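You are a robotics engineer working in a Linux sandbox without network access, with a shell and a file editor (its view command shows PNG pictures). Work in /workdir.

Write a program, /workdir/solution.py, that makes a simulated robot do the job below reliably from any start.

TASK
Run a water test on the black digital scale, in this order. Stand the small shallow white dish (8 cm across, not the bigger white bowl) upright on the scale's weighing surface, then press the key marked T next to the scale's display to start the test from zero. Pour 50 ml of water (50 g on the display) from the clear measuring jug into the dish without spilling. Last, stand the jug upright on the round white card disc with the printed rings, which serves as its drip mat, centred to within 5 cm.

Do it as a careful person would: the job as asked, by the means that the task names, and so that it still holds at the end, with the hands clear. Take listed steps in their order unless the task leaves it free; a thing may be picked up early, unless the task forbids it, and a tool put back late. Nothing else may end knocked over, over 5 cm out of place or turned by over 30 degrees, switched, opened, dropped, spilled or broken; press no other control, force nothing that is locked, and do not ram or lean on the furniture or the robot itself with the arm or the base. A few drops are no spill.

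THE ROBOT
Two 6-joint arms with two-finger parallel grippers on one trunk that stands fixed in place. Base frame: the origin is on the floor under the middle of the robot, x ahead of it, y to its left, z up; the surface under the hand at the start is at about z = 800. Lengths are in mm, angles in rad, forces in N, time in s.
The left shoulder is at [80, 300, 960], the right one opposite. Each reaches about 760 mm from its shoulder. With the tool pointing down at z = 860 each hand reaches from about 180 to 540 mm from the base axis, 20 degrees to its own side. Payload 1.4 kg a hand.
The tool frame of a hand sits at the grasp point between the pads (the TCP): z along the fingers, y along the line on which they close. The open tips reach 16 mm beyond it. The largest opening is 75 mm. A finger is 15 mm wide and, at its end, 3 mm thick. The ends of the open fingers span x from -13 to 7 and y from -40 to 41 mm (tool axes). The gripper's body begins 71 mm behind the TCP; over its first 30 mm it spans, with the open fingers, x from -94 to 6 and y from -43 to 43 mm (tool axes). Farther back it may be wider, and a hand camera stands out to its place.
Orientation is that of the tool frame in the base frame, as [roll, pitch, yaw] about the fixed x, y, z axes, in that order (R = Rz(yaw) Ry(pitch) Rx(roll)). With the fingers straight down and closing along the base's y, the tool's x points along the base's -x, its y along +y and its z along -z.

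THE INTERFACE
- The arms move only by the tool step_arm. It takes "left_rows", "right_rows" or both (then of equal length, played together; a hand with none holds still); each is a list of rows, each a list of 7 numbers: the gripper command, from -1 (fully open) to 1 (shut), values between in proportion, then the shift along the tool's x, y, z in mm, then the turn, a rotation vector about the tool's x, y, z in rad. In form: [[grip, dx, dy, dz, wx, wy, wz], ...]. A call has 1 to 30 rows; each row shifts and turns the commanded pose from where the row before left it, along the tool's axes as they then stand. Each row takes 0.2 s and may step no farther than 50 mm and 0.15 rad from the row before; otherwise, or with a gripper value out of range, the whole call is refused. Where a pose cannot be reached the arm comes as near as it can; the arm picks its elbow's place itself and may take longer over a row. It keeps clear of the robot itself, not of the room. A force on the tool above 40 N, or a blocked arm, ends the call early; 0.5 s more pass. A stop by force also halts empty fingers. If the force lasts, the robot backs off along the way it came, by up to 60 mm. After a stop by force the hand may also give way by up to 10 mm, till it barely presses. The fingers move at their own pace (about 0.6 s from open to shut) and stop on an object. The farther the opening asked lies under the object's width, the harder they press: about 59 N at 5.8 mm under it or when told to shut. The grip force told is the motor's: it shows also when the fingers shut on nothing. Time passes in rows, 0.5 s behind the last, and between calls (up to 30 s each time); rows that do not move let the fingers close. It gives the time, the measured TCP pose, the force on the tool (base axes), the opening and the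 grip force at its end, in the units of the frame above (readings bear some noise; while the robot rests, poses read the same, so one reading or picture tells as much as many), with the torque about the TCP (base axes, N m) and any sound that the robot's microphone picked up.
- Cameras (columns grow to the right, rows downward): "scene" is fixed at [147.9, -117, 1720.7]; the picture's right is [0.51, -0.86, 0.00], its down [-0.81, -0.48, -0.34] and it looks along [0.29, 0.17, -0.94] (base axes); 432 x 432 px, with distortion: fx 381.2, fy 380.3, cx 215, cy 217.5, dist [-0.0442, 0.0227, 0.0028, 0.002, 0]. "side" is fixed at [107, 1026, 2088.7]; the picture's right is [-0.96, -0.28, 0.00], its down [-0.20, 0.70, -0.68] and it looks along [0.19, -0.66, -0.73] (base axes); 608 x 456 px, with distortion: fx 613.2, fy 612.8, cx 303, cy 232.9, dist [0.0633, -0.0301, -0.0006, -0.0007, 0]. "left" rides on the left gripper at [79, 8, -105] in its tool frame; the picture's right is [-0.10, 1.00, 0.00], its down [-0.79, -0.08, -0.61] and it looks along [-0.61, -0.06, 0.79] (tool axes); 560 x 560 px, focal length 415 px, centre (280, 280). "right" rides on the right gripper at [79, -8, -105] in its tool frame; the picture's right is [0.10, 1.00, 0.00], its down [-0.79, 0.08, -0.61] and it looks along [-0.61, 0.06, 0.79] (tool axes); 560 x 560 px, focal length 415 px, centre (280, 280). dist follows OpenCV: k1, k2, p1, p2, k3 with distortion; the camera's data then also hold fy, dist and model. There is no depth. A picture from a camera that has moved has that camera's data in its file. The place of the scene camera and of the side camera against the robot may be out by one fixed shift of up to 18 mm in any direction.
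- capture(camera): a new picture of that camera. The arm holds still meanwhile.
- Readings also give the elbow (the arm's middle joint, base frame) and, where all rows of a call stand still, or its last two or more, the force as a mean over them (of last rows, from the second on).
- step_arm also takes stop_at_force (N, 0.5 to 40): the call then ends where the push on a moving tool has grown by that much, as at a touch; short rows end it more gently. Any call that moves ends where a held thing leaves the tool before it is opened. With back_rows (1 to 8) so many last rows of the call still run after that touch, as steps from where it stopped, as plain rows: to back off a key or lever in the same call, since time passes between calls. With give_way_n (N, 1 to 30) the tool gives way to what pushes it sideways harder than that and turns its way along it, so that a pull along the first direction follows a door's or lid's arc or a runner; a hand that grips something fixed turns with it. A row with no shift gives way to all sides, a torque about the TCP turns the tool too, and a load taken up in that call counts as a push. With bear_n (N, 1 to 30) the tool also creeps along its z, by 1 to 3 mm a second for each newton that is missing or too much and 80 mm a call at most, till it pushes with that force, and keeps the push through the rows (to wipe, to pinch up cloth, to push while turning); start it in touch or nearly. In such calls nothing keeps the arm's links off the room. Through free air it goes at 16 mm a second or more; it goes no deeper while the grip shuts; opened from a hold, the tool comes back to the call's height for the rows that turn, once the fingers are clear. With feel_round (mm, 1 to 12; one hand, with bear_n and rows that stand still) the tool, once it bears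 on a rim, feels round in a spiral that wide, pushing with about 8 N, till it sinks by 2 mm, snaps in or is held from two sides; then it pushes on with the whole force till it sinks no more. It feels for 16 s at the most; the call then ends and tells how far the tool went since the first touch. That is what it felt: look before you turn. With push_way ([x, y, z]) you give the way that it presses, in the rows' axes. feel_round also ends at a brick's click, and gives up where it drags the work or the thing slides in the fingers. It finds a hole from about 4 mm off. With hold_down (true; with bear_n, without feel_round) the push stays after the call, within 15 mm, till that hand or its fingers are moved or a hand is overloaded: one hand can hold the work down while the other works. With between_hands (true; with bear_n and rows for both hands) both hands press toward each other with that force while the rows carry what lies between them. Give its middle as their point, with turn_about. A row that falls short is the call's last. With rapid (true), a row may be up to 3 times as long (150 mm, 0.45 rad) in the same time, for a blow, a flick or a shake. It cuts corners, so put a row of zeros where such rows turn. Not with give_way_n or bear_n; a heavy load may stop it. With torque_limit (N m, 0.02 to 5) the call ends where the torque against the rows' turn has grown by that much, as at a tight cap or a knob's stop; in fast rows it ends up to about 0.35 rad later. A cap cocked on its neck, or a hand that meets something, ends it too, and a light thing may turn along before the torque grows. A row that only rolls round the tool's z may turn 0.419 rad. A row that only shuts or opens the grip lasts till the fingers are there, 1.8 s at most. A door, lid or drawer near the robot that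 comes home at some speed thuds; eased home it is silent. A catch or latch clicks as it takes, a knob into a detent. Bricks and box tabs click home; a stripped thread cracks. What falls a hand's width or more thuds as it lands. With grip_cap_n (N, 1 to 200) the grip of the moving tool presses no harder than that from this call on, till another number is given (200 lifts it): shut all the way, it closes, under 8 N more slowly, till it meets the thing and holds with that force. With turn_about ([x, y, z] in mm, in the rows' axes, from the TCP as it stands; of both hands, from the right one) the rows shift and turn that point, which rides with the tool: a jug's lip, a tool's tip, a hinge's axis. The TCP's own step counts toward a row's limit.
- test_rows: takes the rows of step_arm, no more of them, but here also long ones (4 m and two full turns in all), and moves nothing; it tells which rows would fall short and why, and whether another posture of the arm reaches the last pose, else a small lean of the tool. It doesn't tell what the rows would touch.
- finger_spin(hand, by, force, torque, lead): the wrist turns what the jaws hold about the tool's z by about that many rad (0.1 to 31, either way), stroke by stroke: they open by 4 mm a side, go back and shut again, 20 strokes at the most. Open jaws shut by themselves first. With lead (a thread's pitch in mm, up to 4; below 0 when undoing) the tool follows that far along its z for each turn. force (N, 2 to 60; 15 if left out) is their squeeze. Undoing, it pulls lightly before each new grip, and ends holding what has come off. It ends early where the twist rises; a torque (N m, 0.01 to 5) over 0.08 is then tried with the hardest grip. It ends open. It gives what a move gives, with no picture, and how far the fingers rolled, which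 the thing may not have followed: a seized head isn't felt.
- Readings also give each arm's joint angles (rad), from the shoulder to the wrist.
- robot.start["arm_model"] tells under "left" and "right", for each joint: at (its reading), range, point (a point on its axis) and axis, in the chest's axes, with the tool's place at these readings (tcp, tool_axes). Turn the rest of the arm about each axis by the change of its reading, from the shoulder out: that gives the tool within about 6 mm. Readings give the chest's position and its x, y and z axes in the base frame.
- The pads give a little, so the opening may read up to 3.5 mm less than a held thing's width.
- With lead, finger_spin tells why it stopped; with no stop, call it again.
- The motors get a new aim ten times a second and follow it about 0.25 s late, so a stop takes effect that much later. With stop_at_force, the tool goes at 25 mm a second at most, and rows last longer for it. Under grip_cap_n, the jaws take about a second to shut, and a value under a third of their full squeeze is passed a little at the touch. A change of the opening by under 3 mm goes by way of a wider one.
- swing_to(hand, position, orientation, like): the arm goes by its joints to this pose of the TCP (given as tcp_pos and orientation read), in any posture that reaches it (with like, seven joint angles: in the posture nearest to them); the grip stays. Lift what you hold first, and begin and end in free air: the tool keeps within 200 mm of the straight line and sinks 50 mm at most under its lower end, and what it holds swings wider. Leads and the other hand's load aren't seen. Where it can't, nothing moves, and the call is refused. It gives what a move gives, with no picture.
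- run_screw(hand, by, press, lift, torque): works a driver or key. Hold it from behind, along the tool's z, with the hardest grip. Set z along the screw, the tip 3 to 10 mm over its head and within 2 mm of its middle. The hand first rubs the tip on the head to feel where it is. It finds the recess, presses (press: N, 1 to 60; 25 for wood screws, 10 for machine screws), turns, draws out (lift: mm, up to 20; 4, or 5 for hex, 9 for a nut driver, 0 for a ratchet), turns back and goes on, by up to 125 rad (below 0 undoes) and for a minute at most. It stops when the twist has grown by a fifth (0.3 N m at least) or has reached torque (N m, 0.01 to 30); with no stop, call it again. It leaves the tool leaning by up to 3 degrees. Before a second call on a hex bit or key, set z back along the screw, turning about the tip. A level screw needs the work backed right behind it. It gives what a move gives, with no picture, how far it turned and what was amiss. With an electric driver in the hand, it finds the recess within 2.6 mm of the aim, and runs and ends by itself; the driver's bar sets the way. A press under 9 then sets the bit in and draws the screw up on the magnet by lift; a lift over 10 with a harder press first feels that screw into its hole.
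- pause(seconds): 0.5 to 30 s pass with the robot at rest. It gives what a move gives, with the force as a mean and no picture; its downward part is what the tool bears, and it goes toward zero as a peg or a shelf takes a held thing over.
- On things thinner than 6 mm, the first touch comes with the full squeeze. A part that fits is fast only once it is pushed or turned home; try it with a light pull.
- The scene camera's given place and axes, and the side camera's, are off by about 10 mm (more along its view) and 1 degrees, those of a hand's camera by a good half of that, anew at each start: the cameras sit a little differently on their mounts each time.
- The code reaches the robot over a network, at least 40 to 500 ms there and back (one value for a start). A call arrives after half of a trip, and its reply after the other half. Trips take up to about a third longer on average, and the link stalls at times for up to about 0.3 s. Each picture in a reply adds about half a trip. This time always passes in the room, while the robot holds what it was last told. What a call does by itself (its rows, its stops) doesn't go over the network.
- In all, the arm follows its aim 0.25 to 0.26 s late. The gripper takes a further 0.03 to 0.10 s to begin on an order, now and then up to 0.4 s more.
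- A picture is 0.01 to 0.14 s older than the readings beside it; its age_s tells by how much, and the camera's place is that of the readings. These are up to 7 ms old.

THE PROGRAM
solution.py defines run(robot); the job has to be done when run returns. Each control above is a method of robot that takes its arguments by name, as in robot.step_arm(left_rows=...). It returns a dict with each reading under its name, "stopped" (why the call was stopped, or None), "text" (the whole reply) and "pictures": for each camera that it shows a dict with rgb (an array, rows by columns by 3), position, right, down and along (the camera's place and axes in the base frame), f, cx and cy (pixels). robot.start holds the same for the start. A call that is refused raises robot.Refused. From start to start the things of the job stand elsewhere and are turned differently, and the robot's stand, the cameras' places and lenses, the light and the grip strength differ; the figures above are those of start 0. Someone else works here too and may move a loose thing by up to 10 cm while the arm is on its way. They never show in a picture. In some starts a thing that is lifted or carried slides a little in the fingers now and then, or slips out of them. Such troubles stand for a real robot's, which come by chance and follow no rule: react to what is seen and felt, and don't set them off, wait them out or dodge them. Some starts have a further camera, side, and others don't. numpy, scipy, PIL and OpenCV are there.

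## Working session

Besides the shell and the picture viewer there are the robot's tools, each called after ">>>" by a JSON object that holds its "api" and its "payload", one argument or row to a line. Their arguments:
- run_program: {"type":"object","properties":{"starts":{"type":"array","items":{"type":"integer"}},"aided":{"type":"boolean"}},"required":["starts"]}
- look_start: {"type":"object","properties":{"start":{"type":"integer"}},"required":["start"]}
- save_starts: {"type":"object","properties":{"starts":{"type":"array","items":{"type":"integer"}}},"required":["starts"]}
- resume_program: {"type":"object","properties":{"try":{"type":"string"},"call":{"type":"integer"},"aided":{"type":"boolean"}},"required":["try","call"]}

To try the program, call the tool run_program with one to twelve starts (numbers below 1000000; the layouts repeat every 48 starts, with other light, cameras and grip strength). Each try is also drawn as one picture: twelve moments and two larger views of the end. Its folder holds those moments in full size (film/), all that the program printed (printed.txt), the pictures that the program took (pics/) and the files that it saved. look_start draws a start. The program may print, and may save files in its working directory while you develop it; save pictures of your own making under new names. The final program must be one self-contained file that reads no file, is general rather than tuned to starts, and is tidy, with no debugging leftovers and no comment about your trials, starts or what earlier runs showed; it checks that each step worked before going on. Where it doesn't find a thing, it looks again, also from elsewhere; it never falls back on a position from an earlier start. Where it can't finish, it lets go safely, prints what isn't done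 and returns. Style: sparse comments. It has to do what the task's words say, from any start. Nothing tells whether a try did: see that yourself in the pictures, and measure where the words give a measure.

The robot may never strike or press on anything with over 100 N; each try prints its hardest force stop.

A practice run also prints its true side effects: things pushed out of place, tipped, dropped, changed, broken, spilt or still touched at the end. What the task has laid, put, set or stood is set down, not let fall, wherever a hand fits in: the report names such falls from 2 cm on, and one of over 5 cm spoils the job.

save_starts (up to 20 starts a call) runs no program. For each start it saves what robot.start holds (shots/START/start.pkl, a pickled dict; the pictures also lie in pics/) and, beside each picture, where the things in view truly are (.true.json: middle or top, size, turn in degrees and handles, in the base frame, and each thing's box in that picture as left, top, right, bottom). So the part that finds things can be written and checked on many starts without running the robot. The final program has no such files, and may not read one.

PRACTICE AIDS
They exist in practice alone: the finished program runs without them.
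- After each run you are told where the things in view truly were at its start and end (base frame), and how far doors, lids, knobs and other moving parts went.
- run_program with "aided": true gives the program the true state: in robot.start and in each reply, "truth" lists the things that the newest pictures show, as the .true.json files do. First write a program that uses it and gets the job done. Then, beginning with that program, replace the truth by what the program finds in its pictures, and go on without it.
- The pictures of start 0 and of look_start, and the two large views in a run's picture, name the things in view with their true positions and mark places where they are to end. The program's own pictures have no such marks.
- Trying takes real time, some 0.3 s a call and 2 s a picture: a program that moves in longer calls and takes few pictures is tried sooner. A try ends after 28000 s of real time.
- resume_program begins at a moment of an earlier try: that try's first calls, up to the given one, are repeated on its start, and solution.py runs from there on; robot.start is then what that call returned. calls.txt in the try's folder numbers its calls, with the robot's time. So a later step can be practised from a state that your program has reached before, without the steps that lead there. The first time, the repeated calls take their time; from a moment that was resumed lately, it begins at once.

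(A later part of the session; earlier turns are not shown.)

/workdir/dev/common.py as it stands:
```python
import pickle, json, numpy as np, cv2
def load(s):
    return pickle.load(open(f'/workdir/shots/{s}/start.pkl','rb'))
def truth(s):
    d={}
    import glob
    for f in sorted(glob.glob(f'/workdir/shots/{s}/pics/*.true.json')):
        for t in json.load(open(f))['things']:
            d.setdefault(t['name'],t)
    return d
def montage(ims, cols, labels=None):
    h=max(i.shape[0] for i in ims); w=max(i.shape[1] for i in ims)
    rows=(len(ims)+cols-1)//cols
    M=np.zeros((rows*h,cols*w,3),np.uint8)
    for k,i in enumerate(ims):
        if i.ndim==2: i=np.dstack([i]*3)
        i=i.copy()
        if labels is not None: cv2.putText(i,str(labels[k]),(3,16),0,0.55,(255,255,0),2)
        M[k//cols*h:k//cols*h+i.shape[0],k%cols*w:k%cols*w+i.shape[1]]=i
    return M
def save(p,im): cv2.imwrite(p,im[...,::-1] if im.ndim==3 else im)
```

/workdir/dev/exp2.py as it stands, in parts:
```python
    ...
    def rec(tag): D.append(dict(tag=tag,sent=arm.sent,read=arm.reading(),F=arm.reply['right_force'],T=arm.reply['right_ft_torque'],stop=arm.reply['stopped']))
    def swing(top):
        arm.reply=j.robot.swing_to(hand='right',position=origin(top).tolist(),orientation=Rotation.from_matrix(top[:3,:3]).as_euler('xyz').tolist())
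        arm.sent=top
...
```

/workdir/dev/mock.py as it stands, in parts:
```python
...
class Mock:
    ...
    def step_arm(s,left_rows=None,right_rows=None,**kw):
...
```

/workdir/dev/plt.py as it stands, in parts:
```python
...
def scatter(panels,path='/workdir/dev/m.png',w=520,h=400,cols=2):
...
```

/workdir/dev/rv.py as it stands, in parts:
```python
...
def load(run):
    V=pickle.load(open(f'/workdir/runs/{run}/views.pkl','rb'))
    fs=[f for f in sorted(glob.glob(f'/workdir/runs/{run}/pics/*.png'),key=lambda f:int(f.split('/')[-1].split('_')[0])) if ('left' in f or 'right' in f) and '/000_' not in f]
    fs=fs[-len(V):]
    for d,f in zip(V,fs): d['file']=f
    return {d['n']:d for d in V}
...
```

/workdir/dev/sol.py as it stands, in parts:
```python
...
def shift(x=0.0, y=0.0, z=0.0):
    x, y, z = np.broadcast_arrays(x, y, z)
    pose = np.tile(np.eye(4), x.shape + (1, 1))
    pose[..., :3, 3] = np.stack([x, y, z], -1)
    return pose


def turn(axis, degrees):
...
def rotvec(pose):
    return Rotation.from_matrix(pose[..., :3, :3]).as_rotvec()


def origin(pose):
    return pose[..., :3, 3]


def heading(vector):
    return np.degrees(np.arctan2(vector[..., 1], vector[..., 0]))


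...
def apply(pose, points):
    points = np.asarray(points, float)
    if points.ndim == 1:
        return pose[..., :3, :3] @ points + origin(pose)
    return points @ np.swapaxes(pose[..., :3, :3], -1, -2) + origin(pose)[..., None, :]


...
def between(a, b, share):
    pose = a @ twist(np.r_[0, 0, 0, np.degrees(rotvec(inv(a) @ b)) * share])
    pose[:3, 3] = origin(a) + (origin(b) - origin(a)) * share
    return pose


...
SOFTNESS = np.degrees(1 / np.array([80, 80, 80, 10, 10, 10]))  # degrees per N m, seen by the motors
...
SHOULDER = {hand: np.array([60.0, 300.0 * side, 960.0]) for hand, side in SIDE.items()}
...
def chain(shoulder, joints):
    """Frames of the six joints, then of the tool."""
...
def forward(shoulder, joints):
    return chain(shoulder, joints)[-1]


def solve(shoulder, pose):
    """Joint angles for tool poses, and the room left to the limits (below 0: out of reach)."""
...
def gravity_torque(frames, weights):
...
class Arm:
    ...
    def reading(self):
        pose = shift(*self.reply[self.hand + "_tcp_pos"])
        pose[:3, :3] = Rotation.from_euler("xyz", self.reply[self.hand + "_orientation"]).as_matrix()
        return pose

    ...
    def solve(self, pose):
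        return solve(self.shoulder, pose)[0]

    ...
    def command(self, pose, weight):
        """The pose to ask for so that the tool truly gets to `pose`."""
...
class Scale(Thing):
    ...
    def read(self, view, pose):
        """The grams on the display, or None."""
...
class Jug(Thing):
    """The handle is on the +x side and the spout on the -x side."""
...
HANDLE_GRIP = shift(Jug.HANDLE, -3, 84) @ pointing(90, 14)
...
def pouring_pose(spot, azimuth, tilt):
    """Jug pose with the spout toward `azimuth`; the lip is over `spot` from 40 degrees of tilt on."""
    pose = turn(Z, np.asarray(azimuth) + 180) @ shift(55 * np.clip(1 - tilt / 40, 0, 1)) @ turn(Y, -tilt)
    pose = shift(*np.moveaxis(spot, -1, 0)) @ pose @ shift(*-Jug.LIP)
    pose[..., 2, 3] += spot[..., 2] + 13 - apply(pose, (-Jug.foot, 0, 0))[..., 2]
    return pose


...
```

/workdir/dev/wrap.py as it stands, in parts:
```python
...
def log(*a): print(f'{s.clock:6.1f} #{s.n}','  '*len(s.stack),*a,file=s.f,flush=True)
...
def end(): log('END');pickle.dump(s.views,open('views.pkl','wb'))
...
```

>>> {"api": "resume_program", "payload": {
  "try": "024_start13",
  "call": 257,
  "aided": false
}}

```text
start 13: the program ran to its end; ended at 452 s after 24 calls; force stops 0; side effects: jug is still touched; picture: runs/034_start13/film.png
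truly, at the start (base frame, mm): dip dish middle [464.0, 293.0, 815.0], turned 136.0 degrees; kitchen scale pan top [708.0, 90.0, 818.0], turned -90.0 degrees; kitchen scale tare button middle [604.0, 35.0, 819.0], slid to -0.0 (shut 0.0, open 2.0); measuring jug middle [579.0, -193.0, 872.0], turned 82.0 degrees; braiding disc middle [705.0, -295.0, 801.0], turned -120.0 degrees; spray bottle middle [455.0, 575.0, 935.0], turned -180.0 degrees; spray bottle trigger middle [492.0, 575.0, 1025.0], turned to -0.0 degrees (shut 0.0, open 20.0); sponge middle [565.0, 575.0, 816.0]; steel bench block middle [695.0, -520.0, 810.0], turned -85.0 degrees; chasing hammer middle [423.0, -747.0, 812.0], turned 88.0 degrees; order card middle [535.0, -685.0, 800.0], turned -87.0 degrees; copper blank middle [765.0, -525.0, 801.0], turned -90.0 degrees; rubber stamp middle [690.0, -630.0, 839.0], turned -10.0 degrees; silver bangle middle [695.0, 480.0, 804.0], turned -90.0 degrees
truly, at the end (base frame, mm): dip dish middle [705.0, 85.0, 833.0], turned 129.0 degrees; kitchen scale pan top [708.0, 90.0, 818.0], turned -90.0 degrees; kitchen scale tare button middle [604.0, 35.0, 819.0], slid to -0.0 (shut 0.0, open 2.0); measuring jug middle [672.0, -72.0, 1003.0], turned -67.0 degrees; braiding disc middle [705.0, -295.0, 801.0], turned -120.0 degrees; crimp bead packet middle [845.0, -96.0, 802.0], turned -90.0 degrees; eye pin bag middle [868.0, -158.0, 801.0], turned -90.0 degrees; crimp tube packet middle [853.0, -18.0, 804.0], turned -90.0 degrees; cord hank middle [907.0, -149.0, 807.0], turned -90.0 degrees; green zip bag middle [912.0, -159.0, 807.0], turned -90.0 degrees; kitchen scale middle [690.0, 90.0, 809.0], turned -90.0 degrees; glitter yarn hank middle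 [941.0, -181.0, 803.0], turned -90.0 degrees; large zip bag middle [939.0, -207.0, 804.0], turned -90.0 degrees; bead bowl middle [845.0, -360.0, 826.0], turned -90.0 degrees; twine hank middle [944.0, -215.0, 803.0], turned -90.0 degrees; dark bracelet fifth link middle [926.0, -25.0, 803.0], turned to -0.0 degrees (shut 0.0, open 100.0)
truly, parts that move: kitchen scale tare button slides from 0 (shut) to 2 (open) mm: -0 at the start, -0 to -0 on the way, -0 at the end; spray bottle trigger turns from 0 (shut) to 20 (open) degrees: -0 at the start, -0 to -0 on the way, -0 at the end; dark bracelet last link turns from 0 (shut) to 100 (open) degrees: -0 at the start, -0 to -0 on the way, -0 at the end; earring hook turns from 0 (shut) to 80 (open) degrees: 0 at the start, 0 to 0 on the way, 0 at the end; dark bracelet tenth link turns from 0 (shut) to 100 (open) degrees: -0 at the start, -0 to -0 on the way, -0 at the end; dark bracelet fifth link turns from 0 (shut) to 100 (open) degrees: -0 at the start, -0 to -0 on the way, -0 at the end
```

```bash
cd /workdir; grep RES runs/034_start13/log.txt | cut -c12-200
```

```text
RES give start [-0.3  1.7 65.3] [-6.4, -1.7, -10.6] 11.0
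RES    dt 0.7 [-0.2  2.2 66.7] 11.3 [-5.7, -1.6, -7.0]  
RES    dt 0.8 [-0.2  2.2 66.7] 11.3 [-5.5, -1.2, -8.0]  
RES    dt 1.3 [-0.3  2.2 66.8] 11.3 [-6.8, -0.4, -6.8]  
RES    dt 1.4 [-2.   2.  69.1] 11.4 [-10.2, -1.9, -10.7]  
RES    dt 1.0 [-3.6  4.9 72. ] 11.8 [-10.1, -3.8, -11.2]  
RES    dt 1.4 [ -0.7   6.9 147.6] 23.8 [1.3, -0.3, -4.2] stopped in row 2 (right hand): the arm was blocked; the comm 
 RES rapid start [-4.8  3.8 79.1] [0.3, 0.8, -8.3] 12.0
 RES    dt 1.2 [  3.2   9.3 136.8] 22.3 [1.0, -0.2, -3.6] stopped in row 1 (right hand): the arm was blocked; the comm 
 RES force start [-5.8  2.8 79.5] [-4.3, -1.1, -9.2] 12.0
 RES    dt 1.3 [  2.3   8.9 136.7] 22.2 [0.3, 0.6, -4.1] stopped in row 1 (right hand): the arm was blocked; the comm 
 RES torque start [-6.1  3.1 81.7] [-6.2, -2.1, -8.8] 12.3
 RES    dt 1.3 [  2.1   9.3 140. ] 22.6 [0.3, 0.3, -3.5] stopped in row 1 (right hand): the arm was blocked; the comm 
 RES about start [-5.8  4.6 79.9] [6.1, 2.2, -5.7] 12.0
 RES    dt 1.3 [  3.    9.9 139.7] 22.7 [0.5, 0.6, -4.3] stopped in row 1 (right hand): the arm was blocked; the comm 
 RES plain start [-5.2  4.5 80. ] [0.3, 0.3, -8.2] 12.1
 RES    dt 1.3 [  3.   10.5 139.2] 22.6 [0.6, 0.4, -4.1] stopped in row 1 (right hand): the arm was blocked; the comm 
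```

```bash
cd /workdir; python3 - <<'EOF'
s=open('/workdir/dev/exp2.py').read()
s=s[:s.index('    try:\n')]+'''    rng=np.random.default_rng(3)
    try:
        for k in range(190):
            if k%5==0: p=shift(rng.uniform(-130,25),0,rng.uniform(-25,30))@between(a,b,rng.uniform(0.2,1))@turn(Z,0)
            if k%5==0: p=p@inv(arm.grip)@turn(Y,-rng.choice([0,0,20]))@arm.grip
            q=solve(S,arm.command(p,6.))[0]
            try:
                swing(forward(S,q+rng.uniform(-1,1,6)*[1.5,2.5,2.5,4,3,3]));swing(forward(S,q))
            except robot.Refused: continue
            rec('pre');arm.reply=j.robot.step_arm(right_rows=[[1,0,0,0,0,0,0]]);rec('post')
            if arm.gap<3: break
    except Exception as x: W.log('RES',repr(x))
    finally: pickle.dump(D,open('D.pkl','wb'));W.end()
'''
open('/workdir/dev/exp2.py','w').write(s)
EOF
cat > dev/t.py <<'EOF'
import pickle,numpy as np,plt,glob
from sol import *
np.set_printoptions(suppress=True,precision=1,linewidth=200)
D=pickle.load(open(sorted(glob.glob('/workdir/runs/*/D.pkl'))[-1],'rb'));S=SHOULDER['right']
R=[]
for d,e in zip(D[::2],D[1::2]):
    q=solve(S,d['read'])[0];dq=solve(S,d['sent'])[0]-q
    R.append([bool(e['stop']),norm(origin(d['sent'])-origin(d['read'])),np.degrees(norm(rotvec(inv(d['sent'])@d['read']))),norm(d['F']),norm(d['T']),*dq,*q,*d['F']])
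R=np.array(R);np.save('R.npy',R);print(len(R),R[:,0].sum())
c=R[:,0]
plt.scatter([('lag vs |F|',R[:,3],R[:,1],c),('lag vs rot',R[:,2],R[:,1],c),('dq4 vs dq2',R[:,6],R[:,8],c),('dq3 vs dq2',R[:,6],R[:,7],c)])
EOF
```

```text
(no output)
```

>>> {"api": "resume_program", "payload": {
  "try": "024_start13",
  "call": 257,
  "aided": false
}}

```text
start 13: the program ran to its end; ended at 726 s after 331 calls; force stops 0; side effects: jug tipped; spilled 316 ml or g; jug was dropped, not set down; something was spilt; picture: runs/035_start13/film.png
truly, at the start (base frame, mm): dip dish middle [464.0, 293.0, 815.0], turned 136.0 degrees; kitchen scale pan top [708.0, 90.0, 818.0], turned -90.0 degrees; kitchen scale tare button middle [604.0, 35.0, 819.0], slid to -0.0 (shut 0.0, open 2.0); measuring jug middle [579.0, -193.0, 872.0], turned 82.0 degrees; braiding disc middle [705.0, -295.0, 801.0], turned -120.0 degrees; spray bottle middle [455.0, 575.0, 935.0], turned -180.0 degrees; spray bottle trigger middle [492.0, 575.0, 1025.0], turned to -0.0 degrees (shut 0.0, open 20.0); sponge middle [565.0, 575.0, 816.0]; steel bench block middle [695.0, -520.0, 810.0], turned -85.0 degrees; chasing hammer middle [423.0, -747.0, 812.0], turned 88.0 degrees; order card middle [535.0, -685.0, 800.0], turned -87.0 degrees; copper blank middle [765.0, -525.0, 801.0], turned -90.0 degrees; rubber stamp middle [690.0, -630.0, 839.0], turned -10.0 degrees; silver bangle middle [695.0, 480.0, 804.0], turned -90.0 degrees
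truly, at the end (base frame, mm): dip dish middle [715.0, 117.0, 833.0], turned 119.0 degrees; kitchen scale pan top [708.0, 90.0, 818.0], turned -90.0 degrees; kitchen scale tare button middle [604.0, 35.0, 819.0], slid to -0.0 (shut 0.0, open 2.0); measuring jug middle [685.0, -32.0, 868.0], turned 23.0 degrees; braiding disc middle [705.0, -295.0, 801.0], turned -120.0 degrees; crimp bead packet middle [845.0, -96.0, 802.0], turned -90.0 degrees; eye pin bag middle [868.0, -158.0, 801.0], turned -90.0 degrees; crimp tube packet middle [853.0, -18.0, 804.0], turned -90.0 degrees; kitchen scale middle [690.0, 90.0, 809.0], turned -90.0 degrees; cord hank middle [907.0, -149.0, 807.0], turned -90.0 degrees; green zip bag middle [912.0, -159.0, 807.0], turned -90.0 degrees; spray bottle trigger middle [492.0, 575.0, 1025.0], turned to -0.0 degrees (shut 0.0, open 20.0); dark bracelet fifth link middle [926.0, -25.0, 803.0], turned to -0.0 degrees (shut 0.0, open 100.0); head pin bag middle [881.0, 55.0, 803.0], turned -90.0 degrees; spray bottle middle [455.0, 575.0, 935.0], turned -180.0 degrees; dark bracelet fourth link middle [930.0, -14.0, 802.0], turned to -0.0 degrees (shut 0.0, open 100.0)
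truly, parts that move: kitchen scale tare button slides from 0 (shut) to 2 (open) mm: -0 at the start, -0 to -0 on the way, -0 at the end; spray bottle trigger turns from 0 (shut) to 20 (open) degrees: -0 at the start, -0 to -0 on the way, -0 at the end; dark bracelet last link turns from 0 (shut) to 100 (open) degrees: -0 at the start, -0 to -0 on the way, -0 at the end; earring hook turns from 0 (shut) to 80 (open) degrees: 0 at the start, 0 to 0 on the way, 0 at the end; dark bracelet tenth link turns from 0 (shut) to 100 (open) degrees: -0 at the start, -0 to -0 on the way, -0 at the end; dark bracelet fifth link turns from 0 (shut) to 100 (open) degrees: -0 at the start, -0 to -0 on the way, -0 at the end; dark bracelet fourth link turns from 0 (shut) to 100 (open) degrees: -0 at the start, -0 to -0 on the way, -0 at the end
```

```bash
cd /workdir/dev; python3 t.py; grep RES ../runs/035_start13/log.txt
```

```text
110 66.0
```

View /workdir/dev/m.png

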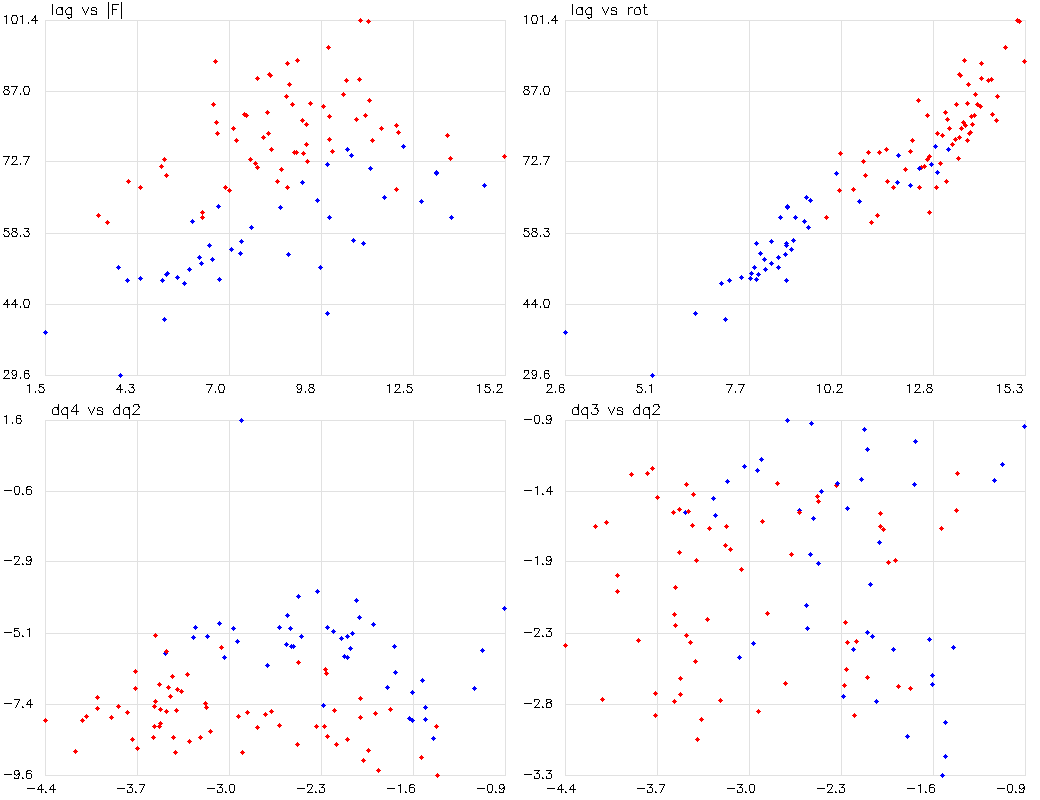

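```bash
cd /workdir/dev; cat lay.py | head -30; cat mock.py | head -80
```

```text
from common import *
import sv,sol
L={}
for s in range(48):
    T=truth(s);L[s]=T
    def c(n):
        t=T.get(n)
        return None if t is None else (t.get('centre') or t.get('top'))
    try:
        j=sv.truepose(T,'jug');sc=sv.truepose(T,'scale')
        print(s,'pan',c('kitchen scale pan')[:2],round(float(sol.heading(sc[:3,0]))),'dish',c('dip dish') and c('dip dish')[:2],'disc',c('braiding disc') and c('braiding disc')[:2],'jug',j[:2,3].round().tolist(),round(float(sol.heading(j[:3,0]))))
    except Exception as e: print(s,'ERR',e,list(T))
print(json.dumps(L[0])[:3000])
"ideal robot + perfect vision: checks planning on all layouts"
import sys,time,traceback,numpy as np,sol,sv
from sol import *
from common import truth,load
np.set_printoptions(suppress=True,precision=1,linewidth=170)
class Mock:
    class Refused(Exception): pass
    def __init__(s,n,moves={}):
        s.start=load(n);s.r=dict(s.start);s.T=truth(n);s.job=None;s.t=0;s.worst={};s.calls=0;s.pics=0;s.tag=''
        s.P={k:sv.truepose(s.T,k) for k in('dish','disc','scale','jug')}
        for k,d in moves.items(): s.P[k]=shift(*d)@s.P[k]
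        s.cmd={}
        for h in SIDE:
            P=shift(*s.r[h+'_tcp_pos']);P[:3,:3]=Rotation.from_euler('xyz',s.r[h+'_orientation']).as_matrix();s.cmd[h]=P
        s.grams=0;s.shifts=0
    def note(s,k,v):
        if v<s.worst.get(k,(1e9,))[0]: s.worst[k]=(round(float(v)),s.tag)
    def step_arm(s,left_rows=None,right_rows=None,**kw):
        h='left' if left_rows else 'right';arm=s.job.arms[h];ps=[];s.calls+=1
        for r in left_rows or right_rows:
            assert norm(r[1:4])<=50 and norm(r[4:])<=.15
            s.cmd[h]=s.cmd[h]@twist(np.r_[r[1:4],np.degrees(r[4:])]);ps.append(s.cmd[h]);s.t+=.2
        s.t+=.9;ps=np.array(ps);s.note('room',arm.room(ps).min());s.note('aim',arm.room(arm.aim))
        c,rad=arm.spheres(ps);s.note('table',(c[...,2]-800-rad).min())
        s.note('arms',s.job.apart(arm,arm.skeleton(ps)).min())
        for n,t in s.T.items():
            if n in('spray bottle','bead bowl','gift box lid','steel bench block'):
                l=apply(inv(shift(*t['centre'][:2],800)@turn(Z,t['yaw'])),c)
                o=norm(l[...,:2],axis=-1)-60 if n=='bead bowl' else prism(*np.moveaxis(np.abs(l[...,:2])-np.array(t['size'][:2])/2,-1,0))
                s.note('clutter',(prism(o,c[...,2]-t['foot_top_z'][1])-rad).min())
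        for t in s.job.things:
            if t.pose is None: continue
            if arm.held is t:
                s.P[t.name]=arm.aim@inv(arm.grip)
                for u in s.job.things:
                    if u is not t and u.name!='disc' and s.tag!='set_down' and t.name=='jug': s.note('jug',u.distance(apply(ps@inv(arm.grip),t.hull())).min())
            elif s.tag not in('grasp','release','tare') and t.name!='disc': s.note('things',(t.distance(c)-rad).min())
        P=s.cmd[h];s.r=dict(s.r);s.r.update({h+'_tcp_pos':P[:3,3],h+'_orientation':Rotation.from_matrix(P[:3,:3]).as_euler('xyz'),h+'_finger_gap':max(arm.opening,10 if arm.held else 0),'stopped':None,'clock':s.t,'text':'click'})
        if s.tag=='dose': s.grams+=10
        return s.r
    def capture(s,camera):
        s.pics+=1;return {'pictures':{camera:s.start['pictures'][camera]}}
sol.SOFTNESS*=0;sol.FLEX*=0;sol.FRICTION*=0;sol.BACKLASH*=0
M=None
def tagged(name):
    f=getattr(Job,name)
    def g(self,*a,**k):
        old=M.tag;M.tag=name;M.shifts+=name=='shift_jug'
        try: return f(self,*a,**k)
        finally: M.tag=old
    setattr(Job,name,g)
for n in('prepare','travel','grasp','release','tare','pour','carry','set_down','dose','shift_jug'): tagged(n)
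def standing(t):
    P=M.P[t.name];return shift(*P[:2,3],818 if t.name=='dish' and P[2,3]>812 else 800)@turn(Z,heading(P[:3,0]))
Thing.search=lambda t,*a:(standing(t),.9)
Thing.refine=lambda t,v,p,*a:(p,.9)
Thing.fit=lambda t,v,p,*a:(p,.9)
Scale.read=lambda *a:min(M.grams,50)
Calibration.add=Calibration.fit=lambda *a:0;sol.fingertip_pixels=lambda v:0
def fakebare(view,pts):
    b=pts[...,0]>M.T['kitchen scale pan']['top'][0]-340
    for n,t in M.T.items():
        if 'size' in t and 'centre' in t and n not in('measuring jug','dip dish','braiding disc'): b&=norm(pts[...,:2]-t['centre'][:2],axis=-1)>max(t['size'][:2])/2
    return b&(pts[...,0]<M.T['kitchen scale pan']['top'][0]+200)
sol.bare_wood=fakebare
init=Job.__init__
def init2(self,r): init(self,r);r.job=self
Job.__init__=init2
def go(n,moves={}):
    global M
    M=Mock(n,moves);t=time.time()
    import io,contextlib;o=io.StringIO()
    try:
        with contextlib.redirect_stdout(o): run(M)
    except Exception: traceback.print_exc()
    print(n,o.getvalue().replace('poured 50 g\n','').strip()[:150].replace('\n','|'),'sh',M.shifts,'t',round(M.t),'cpu',round(time.time()-t),'dish',(M.P['dish'][:2,3]-M.T['kitchen scale pan']['top'][:2]).round(),'off',round(norm((M.P['jug']-M.P['disc'])[:2,3])),' '.join(f'{k}:{v[0]}{v[1][:3]}' for k,v in M.worst.items()))
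if __name__=='__main__':
    for n in map(int,sys.argv[1:]): go(n)
```

```bash
cd /workdir/dev; cat > t.py <<'EOF'
import numpy as np
from scipy.optimize import minimize
np.set_printoptions(suppress=True,precision=2,linewidth=200)
R=np.load('R.npy');y=R[:,0]
names='stop lag rot F T dq1 dq2 dq3 dq4 dq5 dq6 q1 q2 q3 q4 q5 q6 Fx Fy Fz'.split()
def fit(cols):
    X=np.column_stack([R[:,[names.index(c) for c in cols]],np.ones(len(R))])
    f=lambda w:np.sum(np.logaddexp(0,-(2*y-1)*(X@w)))+1e-4*w[:-1]@w[:-1]
    w=minimize(f,np.zeros(X.shape[1])).x
    return f(w),w/abs(w[0]),((X@w>0)!=y).sum(),1/abs(w[0])
for c in (['lag'],['lag','F'],['lag','F','rot'],['rot','F'],['lag','Fx','Fz'],['dq2','dq3','dq4'],['dq2','dq3','dq4','F'],['lag','F','T'],['lag','F','q5'],['lag','F','dq4']): print(c,fit(c))
k=np.argsort(R[:,1]-2*R[:,3]);print(R[k][25:62][:,[0,1,2,3,4,6,7,8,15,17,19]])
EOF
python3 t.py
```

```text
['lag'] (np.float64(31.85981017651554), array([  1.  , -66.78]), np.int64(13), np.float64(4.162403721956337))
['lag', 'F'] (np.float64(21.46185329452384), array([  1.  ,  -1.7 , -52.01]), np.int64(12), np.float64(2.5943505932958426))
['lag', 'F', 'rot'] (np.float64(20.56557454758711), array([  1.  ,  -2.25,   1.77, -66.88]), np.int64(10), np.float64(3.458910588467411))
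['rot', 'F'] (np.float64(25.900714959582047), array([ 1.  , -0.33, -8.01]), np.int64(13), np.float64(0.6651853350025408))
['lag', 'Fx', 'Fz'] (np.float64(25.414754458423783), array([  1.  ,   0.07,   1.61, -56.8 ]), np.int64(13), np.float64(3.2844830782572014))
['dq2', 'dq3', 'dq4'] (np.float64(20.963469783320463), array([-1.  ,  0.01, -0.71, -7.12]), np.int64(13), np.float64(0.27223942275909085))
['dq2', 'dq3', 'dq4', 'F'] (np.float64(14.212618288048194), array([-1.  , -0.27, -0.66, -0.12, -6.28]), np.int64(5), np.float64(0.16707283178911347))
['lag', 'F', 'T'] (np.float64(21.26525155887805), array([  1.  ,  -1.7 ,  -7.14, -48.39]), np.int64(10), np.float64(2.6368492230923186))
['lag', 'F', 'q5'] (np.float64(20.899750589328573), array([  1.  ,  -1.86,   0.09, -49.94]), np.int64(10), np.float64(2.905933130254432))
['lag', 'F', 'dq4'] (np.float64(19.371973743047448), array([  1.  ,  -2.04,  -2.22, -64.35]), np.int64(10), np.float64(2.9670760662789073))
[[  0.    53.33   8.5    6.13   0.36  -1.88  -2.43  -4.86 -33.06   2.    -5.6 ]
 [  0.    61.37   8.98   9.99   0.62  -2.08  -2.31  -5.9  -33.99  -4.5   -8.9 ]
 [  0.    56.63   8.32   7.39   0.53  -2.04  -2.34  -5.12 -31.61   1.1   -7.3 ]
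 [  0.    65.53   9.27  11.65   0.72  -3.04  -2.48  -4.82 -28.76   0.   -11.6 ]
 [  0.    55.89   8.73   6.45   0.46  -2.48  -1.57  -5.55 -27.17   3.6   -5.3 ]
 [  1.    67.05  10.58  12.     0.7   -2.24  -2.25  -6.28 -12.56  -6.8   -9.7 ]
 [  1.    73.88  12.69  15.23   0.52  -1.92  -1.85  -8.82  -4.   -12.2   -8.7 ]
 [  0.    51.31   8.52   3.72   0.6   -1.72  -1.06  -6.37 -22.34  -0.9   -3.6 ]
 [  0.    70.32  10.1   13.2    0.58  -3.45  -1.53  -5.77 -21.82  12.7   -3.3 ]
 [  0.    59.33   9.35   7.69   0.56  -3.01  -1.22  -5.9  -26.61   5.4   -5.4 ]
 [  0.    70.51  12.9   13.2    0.5   -1.43  -2.42  -8.44   2.59 -10.2   -7.9 ]
 [  0.    64.86   9.39   9.63   0.59  -2.93  -2.39  -4.97 -28.65   0.8   -9.6 ]
 [  1.    73.32  13.48  13.59   0.38  -2.23  -2.38  -8.39  18.92  -7.3  -10.5 ]
 [  0.    63.42   8.75   8.55   0.57  -3.24  -1.43  -5.27 -33.52   7.8   -3.3 ]
 [  0.    60.59   9.23   5.92   0.4   -2.54  -2.14  -5.47 -27.27  -0.2   -5.9 ]
 [  0.    71.39  12.41  11.23   0.57  -1.49  -2.91  -7.45   2.35  -7.4   -8.1 ]
 [  1.    61.46   9.83   6.22   0.62  -2.44  -1.45  -6.05 -12.48   3.7   -4.7 ]
 [  1.    62.42  12.7    6.24   0.49  -1.4   -1.27  -9.6   11.63  -3.3   -4.9 ]
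 [  1.    67.52  12.41   8.77   0.46  -2.31  -1.35  -8.07  19.35   7.9   -0.2 ]
 [  0.    68.51  11.81   9.21   0.46  -1.51  -3.26  -6.62   7.22  -4.5   -7.6 ]
 [  0.    63.62   8.76   6.7    0.58  -3.23  -1.54  -4.94 -33.61   0.2   -6.7 ]
 [  1.    78.02  13.06  13.51   0.48  -2.18  -2.86  -7.57   2.81  -8.3  -10.1 ]
 [  0.    75.74  12.87  12.21   0.36  -2.26  -2.74  -7.39  19.02  -6.8   -9.8 ]
 [  1.    68.72  11.53   8.46   0.52  -1.86  -1.84  -7.67  -4.23   8.1   -0.4 ]
 [  0.    72.2   12.74   9.95   0.58  -1.59  -2.66  -7.89   3.36  -6.2   -7.7 ]
 [  0.    73.92  11.82  10.64   0.61  -1.78  -3.    -6.83  -4.27  -6.9   -8.  ]
 [  1.    66.86  10.19   7.03   0.39  -3.03  -1.9   -5.58 -22.16   6.2   -3.3 ]
 [  1.    60.39  11.1    3.41   0.41  -1.41  -1.52  -8.08  -2.01  -0.6   -3.3 ]
 [  1.    67.49  12.88   6.92   0.56  -1.52  -1.63  -9.04   5.23  -3.5   -5.8 ]
 [  1.    71.13  12.03   8.57   0.38  -1.75  -2.69  -7.52  -2.17  -5.1   -6.7 ]
 [  1.    72.82  10.86   9.34   0.61  -3.4   -1.61  -6.49 -21.7    3.5   -8.6 ]
 [  0.    75.28  13.22  10.54   0.61  -1.49  -3.13  -7.86   5.77  -7.3   -7.1 ]
 [  1.    78.56  13.81  12.05   0.41  -3.27  -1.63  -8.55  11.17  10.5   -2.6 ]
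 [  1.    77.08  13.75  11.3    0.39  -3.39  -1.41  -8.43  11.38   9.6   -2.9 ]
 [  1.    74.88  12.17  10.09   0.66  -3.42  -1.52  -6.84  -2.3    5.6   -8.1 ]
 [  1.    61.87  11.24   3.12   0.45  -1.98  -1.53  -7.18  10.23   0.8   -3.  ]
 [  1.    71.66  12.48   7.87   0.54  -2.75  -1.34  -8.11  -1.98   7.    -3.  ]]
```

```bash
cd /workdir/dev; cat > t.py <<'EOF'
import numpy as np
from sol import *
from common import truth
np.set_printoptions(suppress=True,precision=0,linewidth=200)
S=SHOULDER['right']
def lag(tool,grip,w=5.6):
    q,room=solve(S,tool);fr=chain(S,q)
    dq=SOFTNESS*gravity_torque(fr,[(6,apply(inv(grip),Jug.weight_at),w)])
    return norm(origin(forward(S,q-dq))-origin(tool)),room,q[4]
P=sorted((round(norm(np.array(truth(s)['kitchen scale pan']['top'][:2])-S[:2])),s) for s in range(48))
print(P)
for d,s in P[::6]+[P[-1]]+[p for p in P if p[1] in(1,4,5,27,33,13)]:
    c=np.array(truth(s)['kitchen scale pan']['top'],float);out=[]
    for az in range(20,101,10):
        a=heading(c-S)+az;spot=c+apply(turn(Z,a),(9,0,0))
        r=np.array([lag(pouring_pose(spot,a,t)@HANDLE_GRIP,HANDLE_GRIP) for t in (0,30,55)])
        out.append('%d:%2.0f/%2.0f(%3.0f)'%(az,r[0,0],r[2,0],r[:,1].min()))
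    print(s,d,*out)
EOF
python3 t.py
```

```text
[(633, 27), (644, 17), (644, 46), (645, 3), (645, 19), (645, 36), (645, 40), (673, 2), (673, 8), (673, 9), (673, 11), (673, 30), (673, 41), (673, 43), (688, 0), (688, 4), (688, 6), (688, 10), (688, 12), (688, 14), (688, 20), (688, 21), (688, 24), (688, 26), (688, 28), (688, 29), (688, 32), (688, 34), (688, 35), (688, 44), (703, 5), (703, 33), (703, 42), (703, 45), (710, 7), (710, 18), (710, 47), (714, 1), (714, 25), (714, 31), (714, 37), (714, 38), (742, 15), (742, 16), (756, 13), (756, 22), (812, 23), (825, 39)]
27 633 20:39/50(-34) 30:48/32(  9) 40:57/33( 19) 50:65/40( 32) 60:68/49( 45) 70:68/59( 49) 80:66/67( 55) 90:63/74( 40) 100:59/77( 17)
40 645 20:40/59(-32) 30:49/32(  9) 40:58/34( 19) 50:66/41( 32) 60:69/50( 45) 70:69/60( 51) 80:67/68( 56) 90:64/75( 34) 100:61/79( 11)
41 673 20:42/80(-42) 30:51/34(  9) 40:61/36( 20) 50:68/44( 32) 60:72/53( 45) 70:72/63( 47) 80:70/71( 43) 90:68/78( 22) 100:63/82( -1)
12 688 20:44/92(-48) 30:52/35(  5) 40:62/38( 20) 50:69/45( 32) 60:73/54( 38) 70:74/64( 39) 80:72/73( 36) 90:70/79( 15) 100:63/83( -8)
28 688 20:44/92(-48) 30:52/35(  5) 40:62/38( 20) 50:69/45( 32) 60:73/54( 38) 70:74/64( 39) 80:72/73( 36) 90:70/79( 15) 100:63/83( -8)
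5 703 20:45/104(-54) 30:53/36( -2) 40:63/39( 18) 50:70/47( 27) 60:75/56( 31) 70:76/66( 32) 80:74/74( 29) 90:71/81(  8) 100:65/85(-15)
47 710 20:45/110(-57) 30:54/37( -5) 40:64/40( 14) 50:71/47( 23) 60:75/57( 28) 70:76/66( 28) 80:75/75( 26) 90:72/82(  4) 100:67/86(-18)
15 742 20:48/137(-71) 30:57/51(-19) 40:67/42( -1) 50:74/50(  7) 60:79/60( 12) 70:80/70( 12) 80:79/78( 10) 90:72/85(-11) 100:83/86(-33)
39 825 20:55/206(-105) 30:65/118(-58) 40:75/88(-41) 50:83/77(-33) 60:87/77(-29) 70:84/83(-28) 80:89/92(-31) 90:111/103(-50) 100:146/116(-72)
27 633 20:39/50(-34) 30:48/32(  9) 40:57/33( 19) 50:65/40( 32) 60:68/49( 45) 70:68/59( 49) 80:66/67( 55) 90:63/74( 40) 100:59/77( 17)
4 688 20:44/92(-48) 30:52/35(  5) 40:62/38( 20) 50:69/45( 32) 60:73/54( 38) 70:74/64( 39) 80:72/73( 36) 90:70/79( 15) 100:63/83( -8)
5 703 20:45/104(-54) 30:53/36( -2) 40:63/39( 18) 50:70/47( 27) 60:75/56( 31) 70:76/66( 32) 80:74/74( 29) 90:71/81(  8) 100:65/85(-15)
33 703 20:45/104(-54) 30:53/36( -2) 40:63/39( 18) 50:70/47( 27) 60:75/56( 31) 70:76/66( 32) 80:74/74( 29) 90:71/81(  8) 100:65/85(-15)
1 714 20:46/113(-59) 30:54/37( -6) 40:64/40( 12) 50:72/48( 21) 60:76/57( 26) 70:77/67( 26) 80:76/75( 24) 90:73/82(  3) 100:69/86(-20)
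13 756 20:50/148(-76) 30:58/61(-26) 40:68/43( -8) 50:76/52(  1) 60:80/61(  5) 70:82/71(  6) 80:80/80(  3) 90:74/84(-17) 100:92/87(-40)
```

```bash
cd /workdir/dev; cat > t.py <<'EOF'
import numpy as np,glob,pickle
from sol import *
np.set_printoptions(suppress=True,precision=1,linewidth=200)
S=SHOULDER['right']
for d in sorted(glob.glob('../runs/02[234]*')):
    try: print(d[8:],'offsets',pickle.load(open(d+'/cal.pkl','rb'))[15:21])
    except Exception: continue
    for f in sorted(glob.glob(d+'/snap*.pkl'),key=lambda f:int(f.split('snap')[1][:-4])):
        try: j=pickle.load(open(f,'rb'))
        except Exception as e: continue
        a=j.right
        if a.held:
            q=solve(S,a.reading())[0];dq=solve(S,a.sent)[0]-q
            print('   ',f[-11:],'lag',origin(a.sent)-origin(a.reading()),'rot %.1f'%np.degrees(norm(rotvec(inv(a.sent)@a.reading()))),'F',a.reply['right_force'],'dq',dq,'q',q.round())
EOF
python3 t.py
```

```text
022_start1 offsets [ 0.5 -0.1 -0.1 -0.5  1.3  2.2]
022_start2 offsets [-0.4  0.  -0.5 -4.3 -1.9  4.4]
022_start4 offsets [ 0.  -0.2 -0.1 -0.7 -0.1  2.3]
023_start1 offsets [ 0.6 -0.1 -0.2 -0.3  1.3  2.1]
    snap169.pkl lag [ 6.6  4.3 48.8] rot 10.8 F [-0.1, 0.1, -5.3] dq [ 0.2 -1.8 -2.3 -5.8  1.6  0.9] q [ 35.  45.  74. -11.  54. -24.]
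    snap238.pkl lag [16.   6.5 60.5] rot 13.9 F [-2.5, -1.1, -1.7] dq [-0.3 -2.1 -1.4 -8.5  0.1  2.9] q [ 27.  38. 103. -36.  37.   9.]
023_start4 offsets [ 0.  -0.1 -0.2 -0.6 -0.2  2.3]
    snap192.pkl lag [10.5  5.  53.2] rot 11.9 F [-5.3, -4.9, -5.5] dq [ 0.  -1.6 -2.4 -7.5  1.   0.6] q [ 31.  38.  87. -19.  48. -26.]
    snap245.pkl lag [17.8  6.2 59.2] rot 13.7 F [-3.9, -0.4, -2.0] dq [-0.4 -1.8 -1.4 -8.5 -0.6  3.4] q [ 21.  34. 110. -39.  30.   9.]
023_start5 offsets [ 0.6 -0.2  0.1  2.9  0.8 -0.8]
    snap133.pkl lag [ 5.1  4.7 44. ] rot 10.0 F [-4.8, -5.1, -5.3] dq [ 0.2 -1.3 -3.2 -4.9  2.   0.5] q [ 44.  42.  80. -17.  63. -20.]
    snap182.pkl lag [12.8  7.8 56.2] rot 14.0 F [3.0, 3.2, -5.2] dq [-0.3 -2.4 -1.5 -7.2  0.2  3.6] q [ 37.  33. 108. -38.  49.  16.]
024_start13 offsets [-0.1  0.   0.2  3.6 -1.7  0.6]
024_start23 offsets [-0.   0.  -0.   0.2 -0.4 -2.1]
024_start27 offsets [ 1.3  0.3 -0.2  2.8  3.7 -0.6]
    snap167.pkl lag [ 5.5  3.8 34.5] rot 9.0 F [-2.2, -4.3, -5.5] dq [ 0.1 -1.7 -1.  -5.9  1.4  0.4] q [ 43.  28. 100. -18.  59. -15.]
    snap215.pkl lag [15.   9.5 49.6] rot 13.5 F [-2.5, 0.3, -2.5] dq [-0.2 -1.6 -1.  -8.4  0.2  3.5] q [ 33.  21. 128. -43.  40.  19.]
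024_start33 offsets [-0.  -0.2 -0.4 -2.2  0.5  0.1]
    snap201.pkl lag [ 7.2  6.  47.1] rot 10.7 F [-6.5, -7.2, -5.3] dq [ 0.2 -1.5 -2.7 -5.6  1.8  0.8] q [ 42.  45.  75. -10.  56. -22.]
    snap247.pkl lag [17.4  9.7 53.9] rot 13.8 F [-3.8, -2.4, -2.1] dq [-0.4 -1.5 -1.4 -8.6 -0.2  3.4] q [ 33.  37. 103. -33.  38.  13.]
024_start39 offsets [ 0.3  0.1 -0.2 -2.8  0.4 -0.3]
024_start40 offsets [-0.2 -0.1  0.2  3.2 -1.2 -0.7]
```

```bash
cd /workdir; python3 - <<'EOF'
s=open('/workdir/dev/exp2.py').read()
s=s[:s.index('    try:\n')]+'''    def sw(tag,p):
        t=arm.reply['clock'];r=arm.reading()
        try: swing(p)
        except robot.Refused as x: return W.log('RES',tag,'refused',x)
        W.log('RES',tag,'dt %.2f'%(arm.reply['clock']-t),'moved',origin(arm.reading())-origin(r),'%.1f'%np.degrees(norm(rotvec(inv(r)@arm.reading()))),'lag',origin(arm.sent)-origin(arm.reading()),arm.reply['stopped'] or '')
    try:
        top=arm.command(shift(z=-20)@between(a,b,1),6.)
        sw('far',shift(z=70)@top);sw('down70',top);sw('same',top);sw('same',top)
        for k in range(1,4): sw('down2',shift(z=-2*k)@top)
        sw('y13',shift(0,13,-6)@top);sw('y-25',shift(0,-12,-6)@top);sw('y50',shift(0,38,-6)@top);sw('y-100',shift(0,-62,-6)@top);sw('back',top)
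        for t in (10,20,21,22,23,24,21,18,0):
            sw(f'tilt {t}',arm.command(shift(z=120)@pouring_pose(spot,az,t)@arm.grip,6.))
        r=arm.reading();arm.reply=j.robot.pause(seconds=0.5);W.log('RES pause',origin(arm.reading())-origin(r),arm.reply['stopped'])
        for x in (20,40,60,80,100): sw(f'out {x}',arm.command(shift(x,0,120)@pouring_pose(spot,az,0)@arm.grip,6.));W.log('RES q',solve(S,arm.sent))
        open('text.txt','w').write(arm.reply['text'])
    except Exception as x: W.log('RES',repr(x))
    finally: W.end()
'''
open('/workdir/dev/exp2.py','w').write(s)
EOF
```

```text
(no output)
```

>>> {"api": "resume_program", "payload": {
  "try": "024_start13",
  "call": 257,
  "aided": false
}}

```text
start 13: the program ran to its end; ended at 451 s after 28 calls; force stops 0; side effects: jug is still touched; picture: runs/036_start13/film.png
truly, at the start (base frame, mm): dip dish middle [464.0, 293.0, 815.0], turned 136.0 degrees; kitchen scale pan top [708.0, 90.0, 818.0], turned -90.0 degrees; kitchen scale tare button middle [604.0, 35.0, 819.0], slid to -0.0 (shut 0.0, open 2.0); measuring jug middle [579.0, -193.0, 872.0], turned 82.0 degrees; braiding disc middle [705.0, -295.0, 801.0], turned -120.0 degrees; spray bottle middle [455.0, 575.0, 935.0], turned -180.0 degrees; spray bottle trigger middle [492.0, 575.0, 1025.0], turned to -0.0 degrees (shut 0.0, open 20.0); sponge middle [565.0, 575.0, 816.0]; steel bench block middle [695.0, -520.0, 810.0], turned -85.0 degrees; chasing hammer middle [423.0, -747.0, 812.0], turned 88.0 degrees; order card middle [535.0, -685.0, 800.0], turned -87.0 degrees; copper blank middle [765.0, -525.0, 801.0], turned -90.0 degrees; rubber stamp middle [690.0, -630.0, 839.0], turned -10.0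 degrees; silver bangle middle [695.0, 480.0, 804.0], turned -90.0 degrees
truly, at the end (base frame, mm): dip dish middle [705.0, 85.0, 833.0], turned 129.0 degrees; kitchen scale pan top [708.0, 90.0, 818.0], turned -90.0 degrees; kitchen scale tare button middle [604.0, 35.0, 819.0], slid to -0.0 (shut 0.0, open 2.0); measuring jug middle [746.0, -65.0, 911.0], turned -78.0 degrees; braiding disc middle [705.0, -295.0, 801.0], turned -120.0 degrees; crimp bead packet middle [845.0, -96.0, 802.0], turned -90.0 degrees; eye pin bag middle [868.0, -158.0, 801.0], turned -90.0 degrees; drop earring middle [870.0, -70.0, 806.0], turned -90.0 degrees; cord hank middle [907.0, -149.0, 807.0], turned -90.0 degrees; green zip bag middle [912.0, -159.0, 807.0], turned -90.0 degrees; earring hook middle [892.0, -78.0, 801.0], turned to 0.0 degrees (shut 0.0, open 80.0); dark bracelet tenth link middle [902.0, -96.0, 801.0], turned to -0.0 degrees (shut 0.0, open 100.0); crimp tube packet middle [853.0, -18.0, 804.0], turned -90.0 degrees; green bag zip middle [919.0, -187.0, 809.0], turned to -0.0 degrees (shut 0.0, open 80.0); dark bracelet ninth link middle [908.0, -82.0, 801.0], turned to -0.0 degrees (shut 0.0, open 100.0); crystal bead earring middle [898.0, -51.0, 802.0], turned -90.0 degrees
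truly, parts that move: kitchen scale tare button slides from 0 (shut) to 2 (open) mm: -0 at the start, -0 to -0 on the way, -0 at the end; spray bottle trigger turns from 0 (shut) to 20 (open) degrees: -0 at the start, -0 to -0 on the way, -0 at the end; dark bracelet last link turns from 0 (shut) to 100 (open) degrees: -0 at the start, -0 to -0 on the way, -0 at the end; earring hook turns from 0 (shut) to 80 (open) degrees: 0 at the start, 0 to 0 on the way, 0 at the end; dark bracelet tenth link turns from 0 (shut) to 100 (open) degrees: -0 at the start, -0 to -0 on the way, -0 at the end; green bag zip turns from 0 (shut) to 80 (open) degrees: -0 at the start, -0 to -0 on the way, -0 at the end; dark bracelet ninth link turns from 0 (shut) to 100 (open) degrees: -0 at the start, -0 to -0 on the way, -0 at the end
```

```bash
cd /workdir; grep RES runs/036_start13/log.txt | cut -c12-200; tail -4 runs/036_start13/text.txt
```

```text
RES far dt 1.30 moved [82.3 86.7 89.7] 52.1 lag [-5.8 -1.1 71.7] 
RES down70 dt 1.10 moved [  -3.2   -1.3 -113. ] 5.2 lag [ -2.6   0.2 114.7] 
RES same dt 0.80 moved [0.2 0.  8.3] 1.3 lag [ -2.8   0.2 106.4] 
RES same dt 0.80 moved [ 0.  -0.1  0.1] 0.0 lag [ -2.8   0.3 106.3] 
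RES down2 dt 0.70 moved [-1.7 -0.4  4.1] 0.5 lag [ -1.1   0.7 100.2] 
RES down2 dt 0.80 moved [0.  0.2 0.1] 0.2 lag [-1.1  0.5 98.1] 
RES down2 dt 0.80 moved [-0.2 -0.5 -1.5] 0.1 lag [-0.9  1.  97.6] 
RES y13 dt 0.80 moved [-1.3  6.3  5.2] 0.7 lag [ 0.4  7.7 92.4] 
 RES y-25 dt 0.80 moved [  1.  -17.2  -7.4] 0.9 lag [-0.6 -0.1 99.8] 
 RES y50 dt 0.80 moved [-2.  45.4 30.8] 3.6 lag [ 1.4  4.5 69. ] 
 RES y-100 dt 1.00 moved [   4.5 -110.2  -39.7] 5.3 lag [ -3.1  14.7 108.7] 
 RES back dt 0.90 moved [-6.4 75.2 47.6] 5.3 lag [ 3.3  1.5 67.1] 
 RES tilt 10 dt 0.80 moved [ 0.  -3.   7.7] 11.3 lag [-1.   7.5 78.1] 
 RES tilt 20 dt 0.90 moved [-5.1 14.8 24.1] 9.5 lag [-1.2  1.1 71.2] 
 RES tilt 21 dt 0.70 moved [0.2 0.2 0.7] 1.1 lag [-2.  2. 72.] 
 RES tilt 22 dt 0.80 moved [-0.3  1.5  1.9] 0.8 lag [-2.4  1.6 71.5] 
 RES tilt 23 dt 0.80 moved [-0.3  0.8  2.5] 1.1 lag [-2.7  2.  70.3] 
 RES tilt 24 dt 0.80 moved [-0.4  1.2  1.4] 0.7 lag [-2.9  2.1 70.2] 
 RES tilt 21 dt 0.80 moved [  3.7  -1.7 -20.3] 2.7 lag [-5.6 -5.6 93. ] 
 RES tilt 18 dt 0.80 moved [ 1.9 -7.5 -4.9] 3.0 lag [-6.  -1.3 93.4] 
 RES tilt 0 dt 0.90 moved [  3.9 -13.5 -43.4] 17.5 lag [ -2.4   2.4 100.9] 
 RES pause [ 0.5 -0.1 -0.2] None
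 RES out 20 dt 0.90 moved [16.4  0.6 29.7] 3.5 lag [ 2.6  2.1 67.2] 
 RES q (array([17. , 46.3, 48.6, -9.4, 10.6,  5.2]), np.float64(11.798000425244084))
 RES out 40 dt 0.90 moved [19.8 -0.6 -1.8] 0.5 lag [ 0.5  1.7 70.8] 
 RES q (array([16.4, 54.1, 34. , -2.8, 10. ,  4.8]), np.float64(4.031807110382488))
 RES out 60 dt 1.00 moved [ 12.4  -3.  -89.5] 10.5 lag [ 6.9  4.2 90.9] 
 RES q (array([15.9, 66.6, 18. ,  8.9,  9.4,  4.5]), np.float64(0.17696119162269497))
 RES out 80 dt 0.70 moved [ 6.4 -3.4 24.5] 4.5 lag [ 4.8  3.2 63.3] 
 RES q (array([15.3, 67.3, 18. ,  7.5,  8.9,  4.3]), np.float64(0.17696119162269497))
 RES out 100 dt 0.80 moved [ -2.6  -7.2 -47.8] 5.7 lag [ 10.6   6.  105.6] 
 RES q (array([14.8, 68. , 18. ,  6.9,  8.4,  4.2]), np.float64(0.1769611916227518))
right_joint angles: [0.264, 1.225, 0.0, 0.419, 0.244, 1.744, 0.031]
right_elbow: [319.1, -230.0, 1049.1]
chest position: [0.1, 0.0, 960.2]
chest axes: [[1.0, 0.0, -0.0001], [0.0, 1.0, 0.0], [0.0001, 0.0, 1.0]]
```

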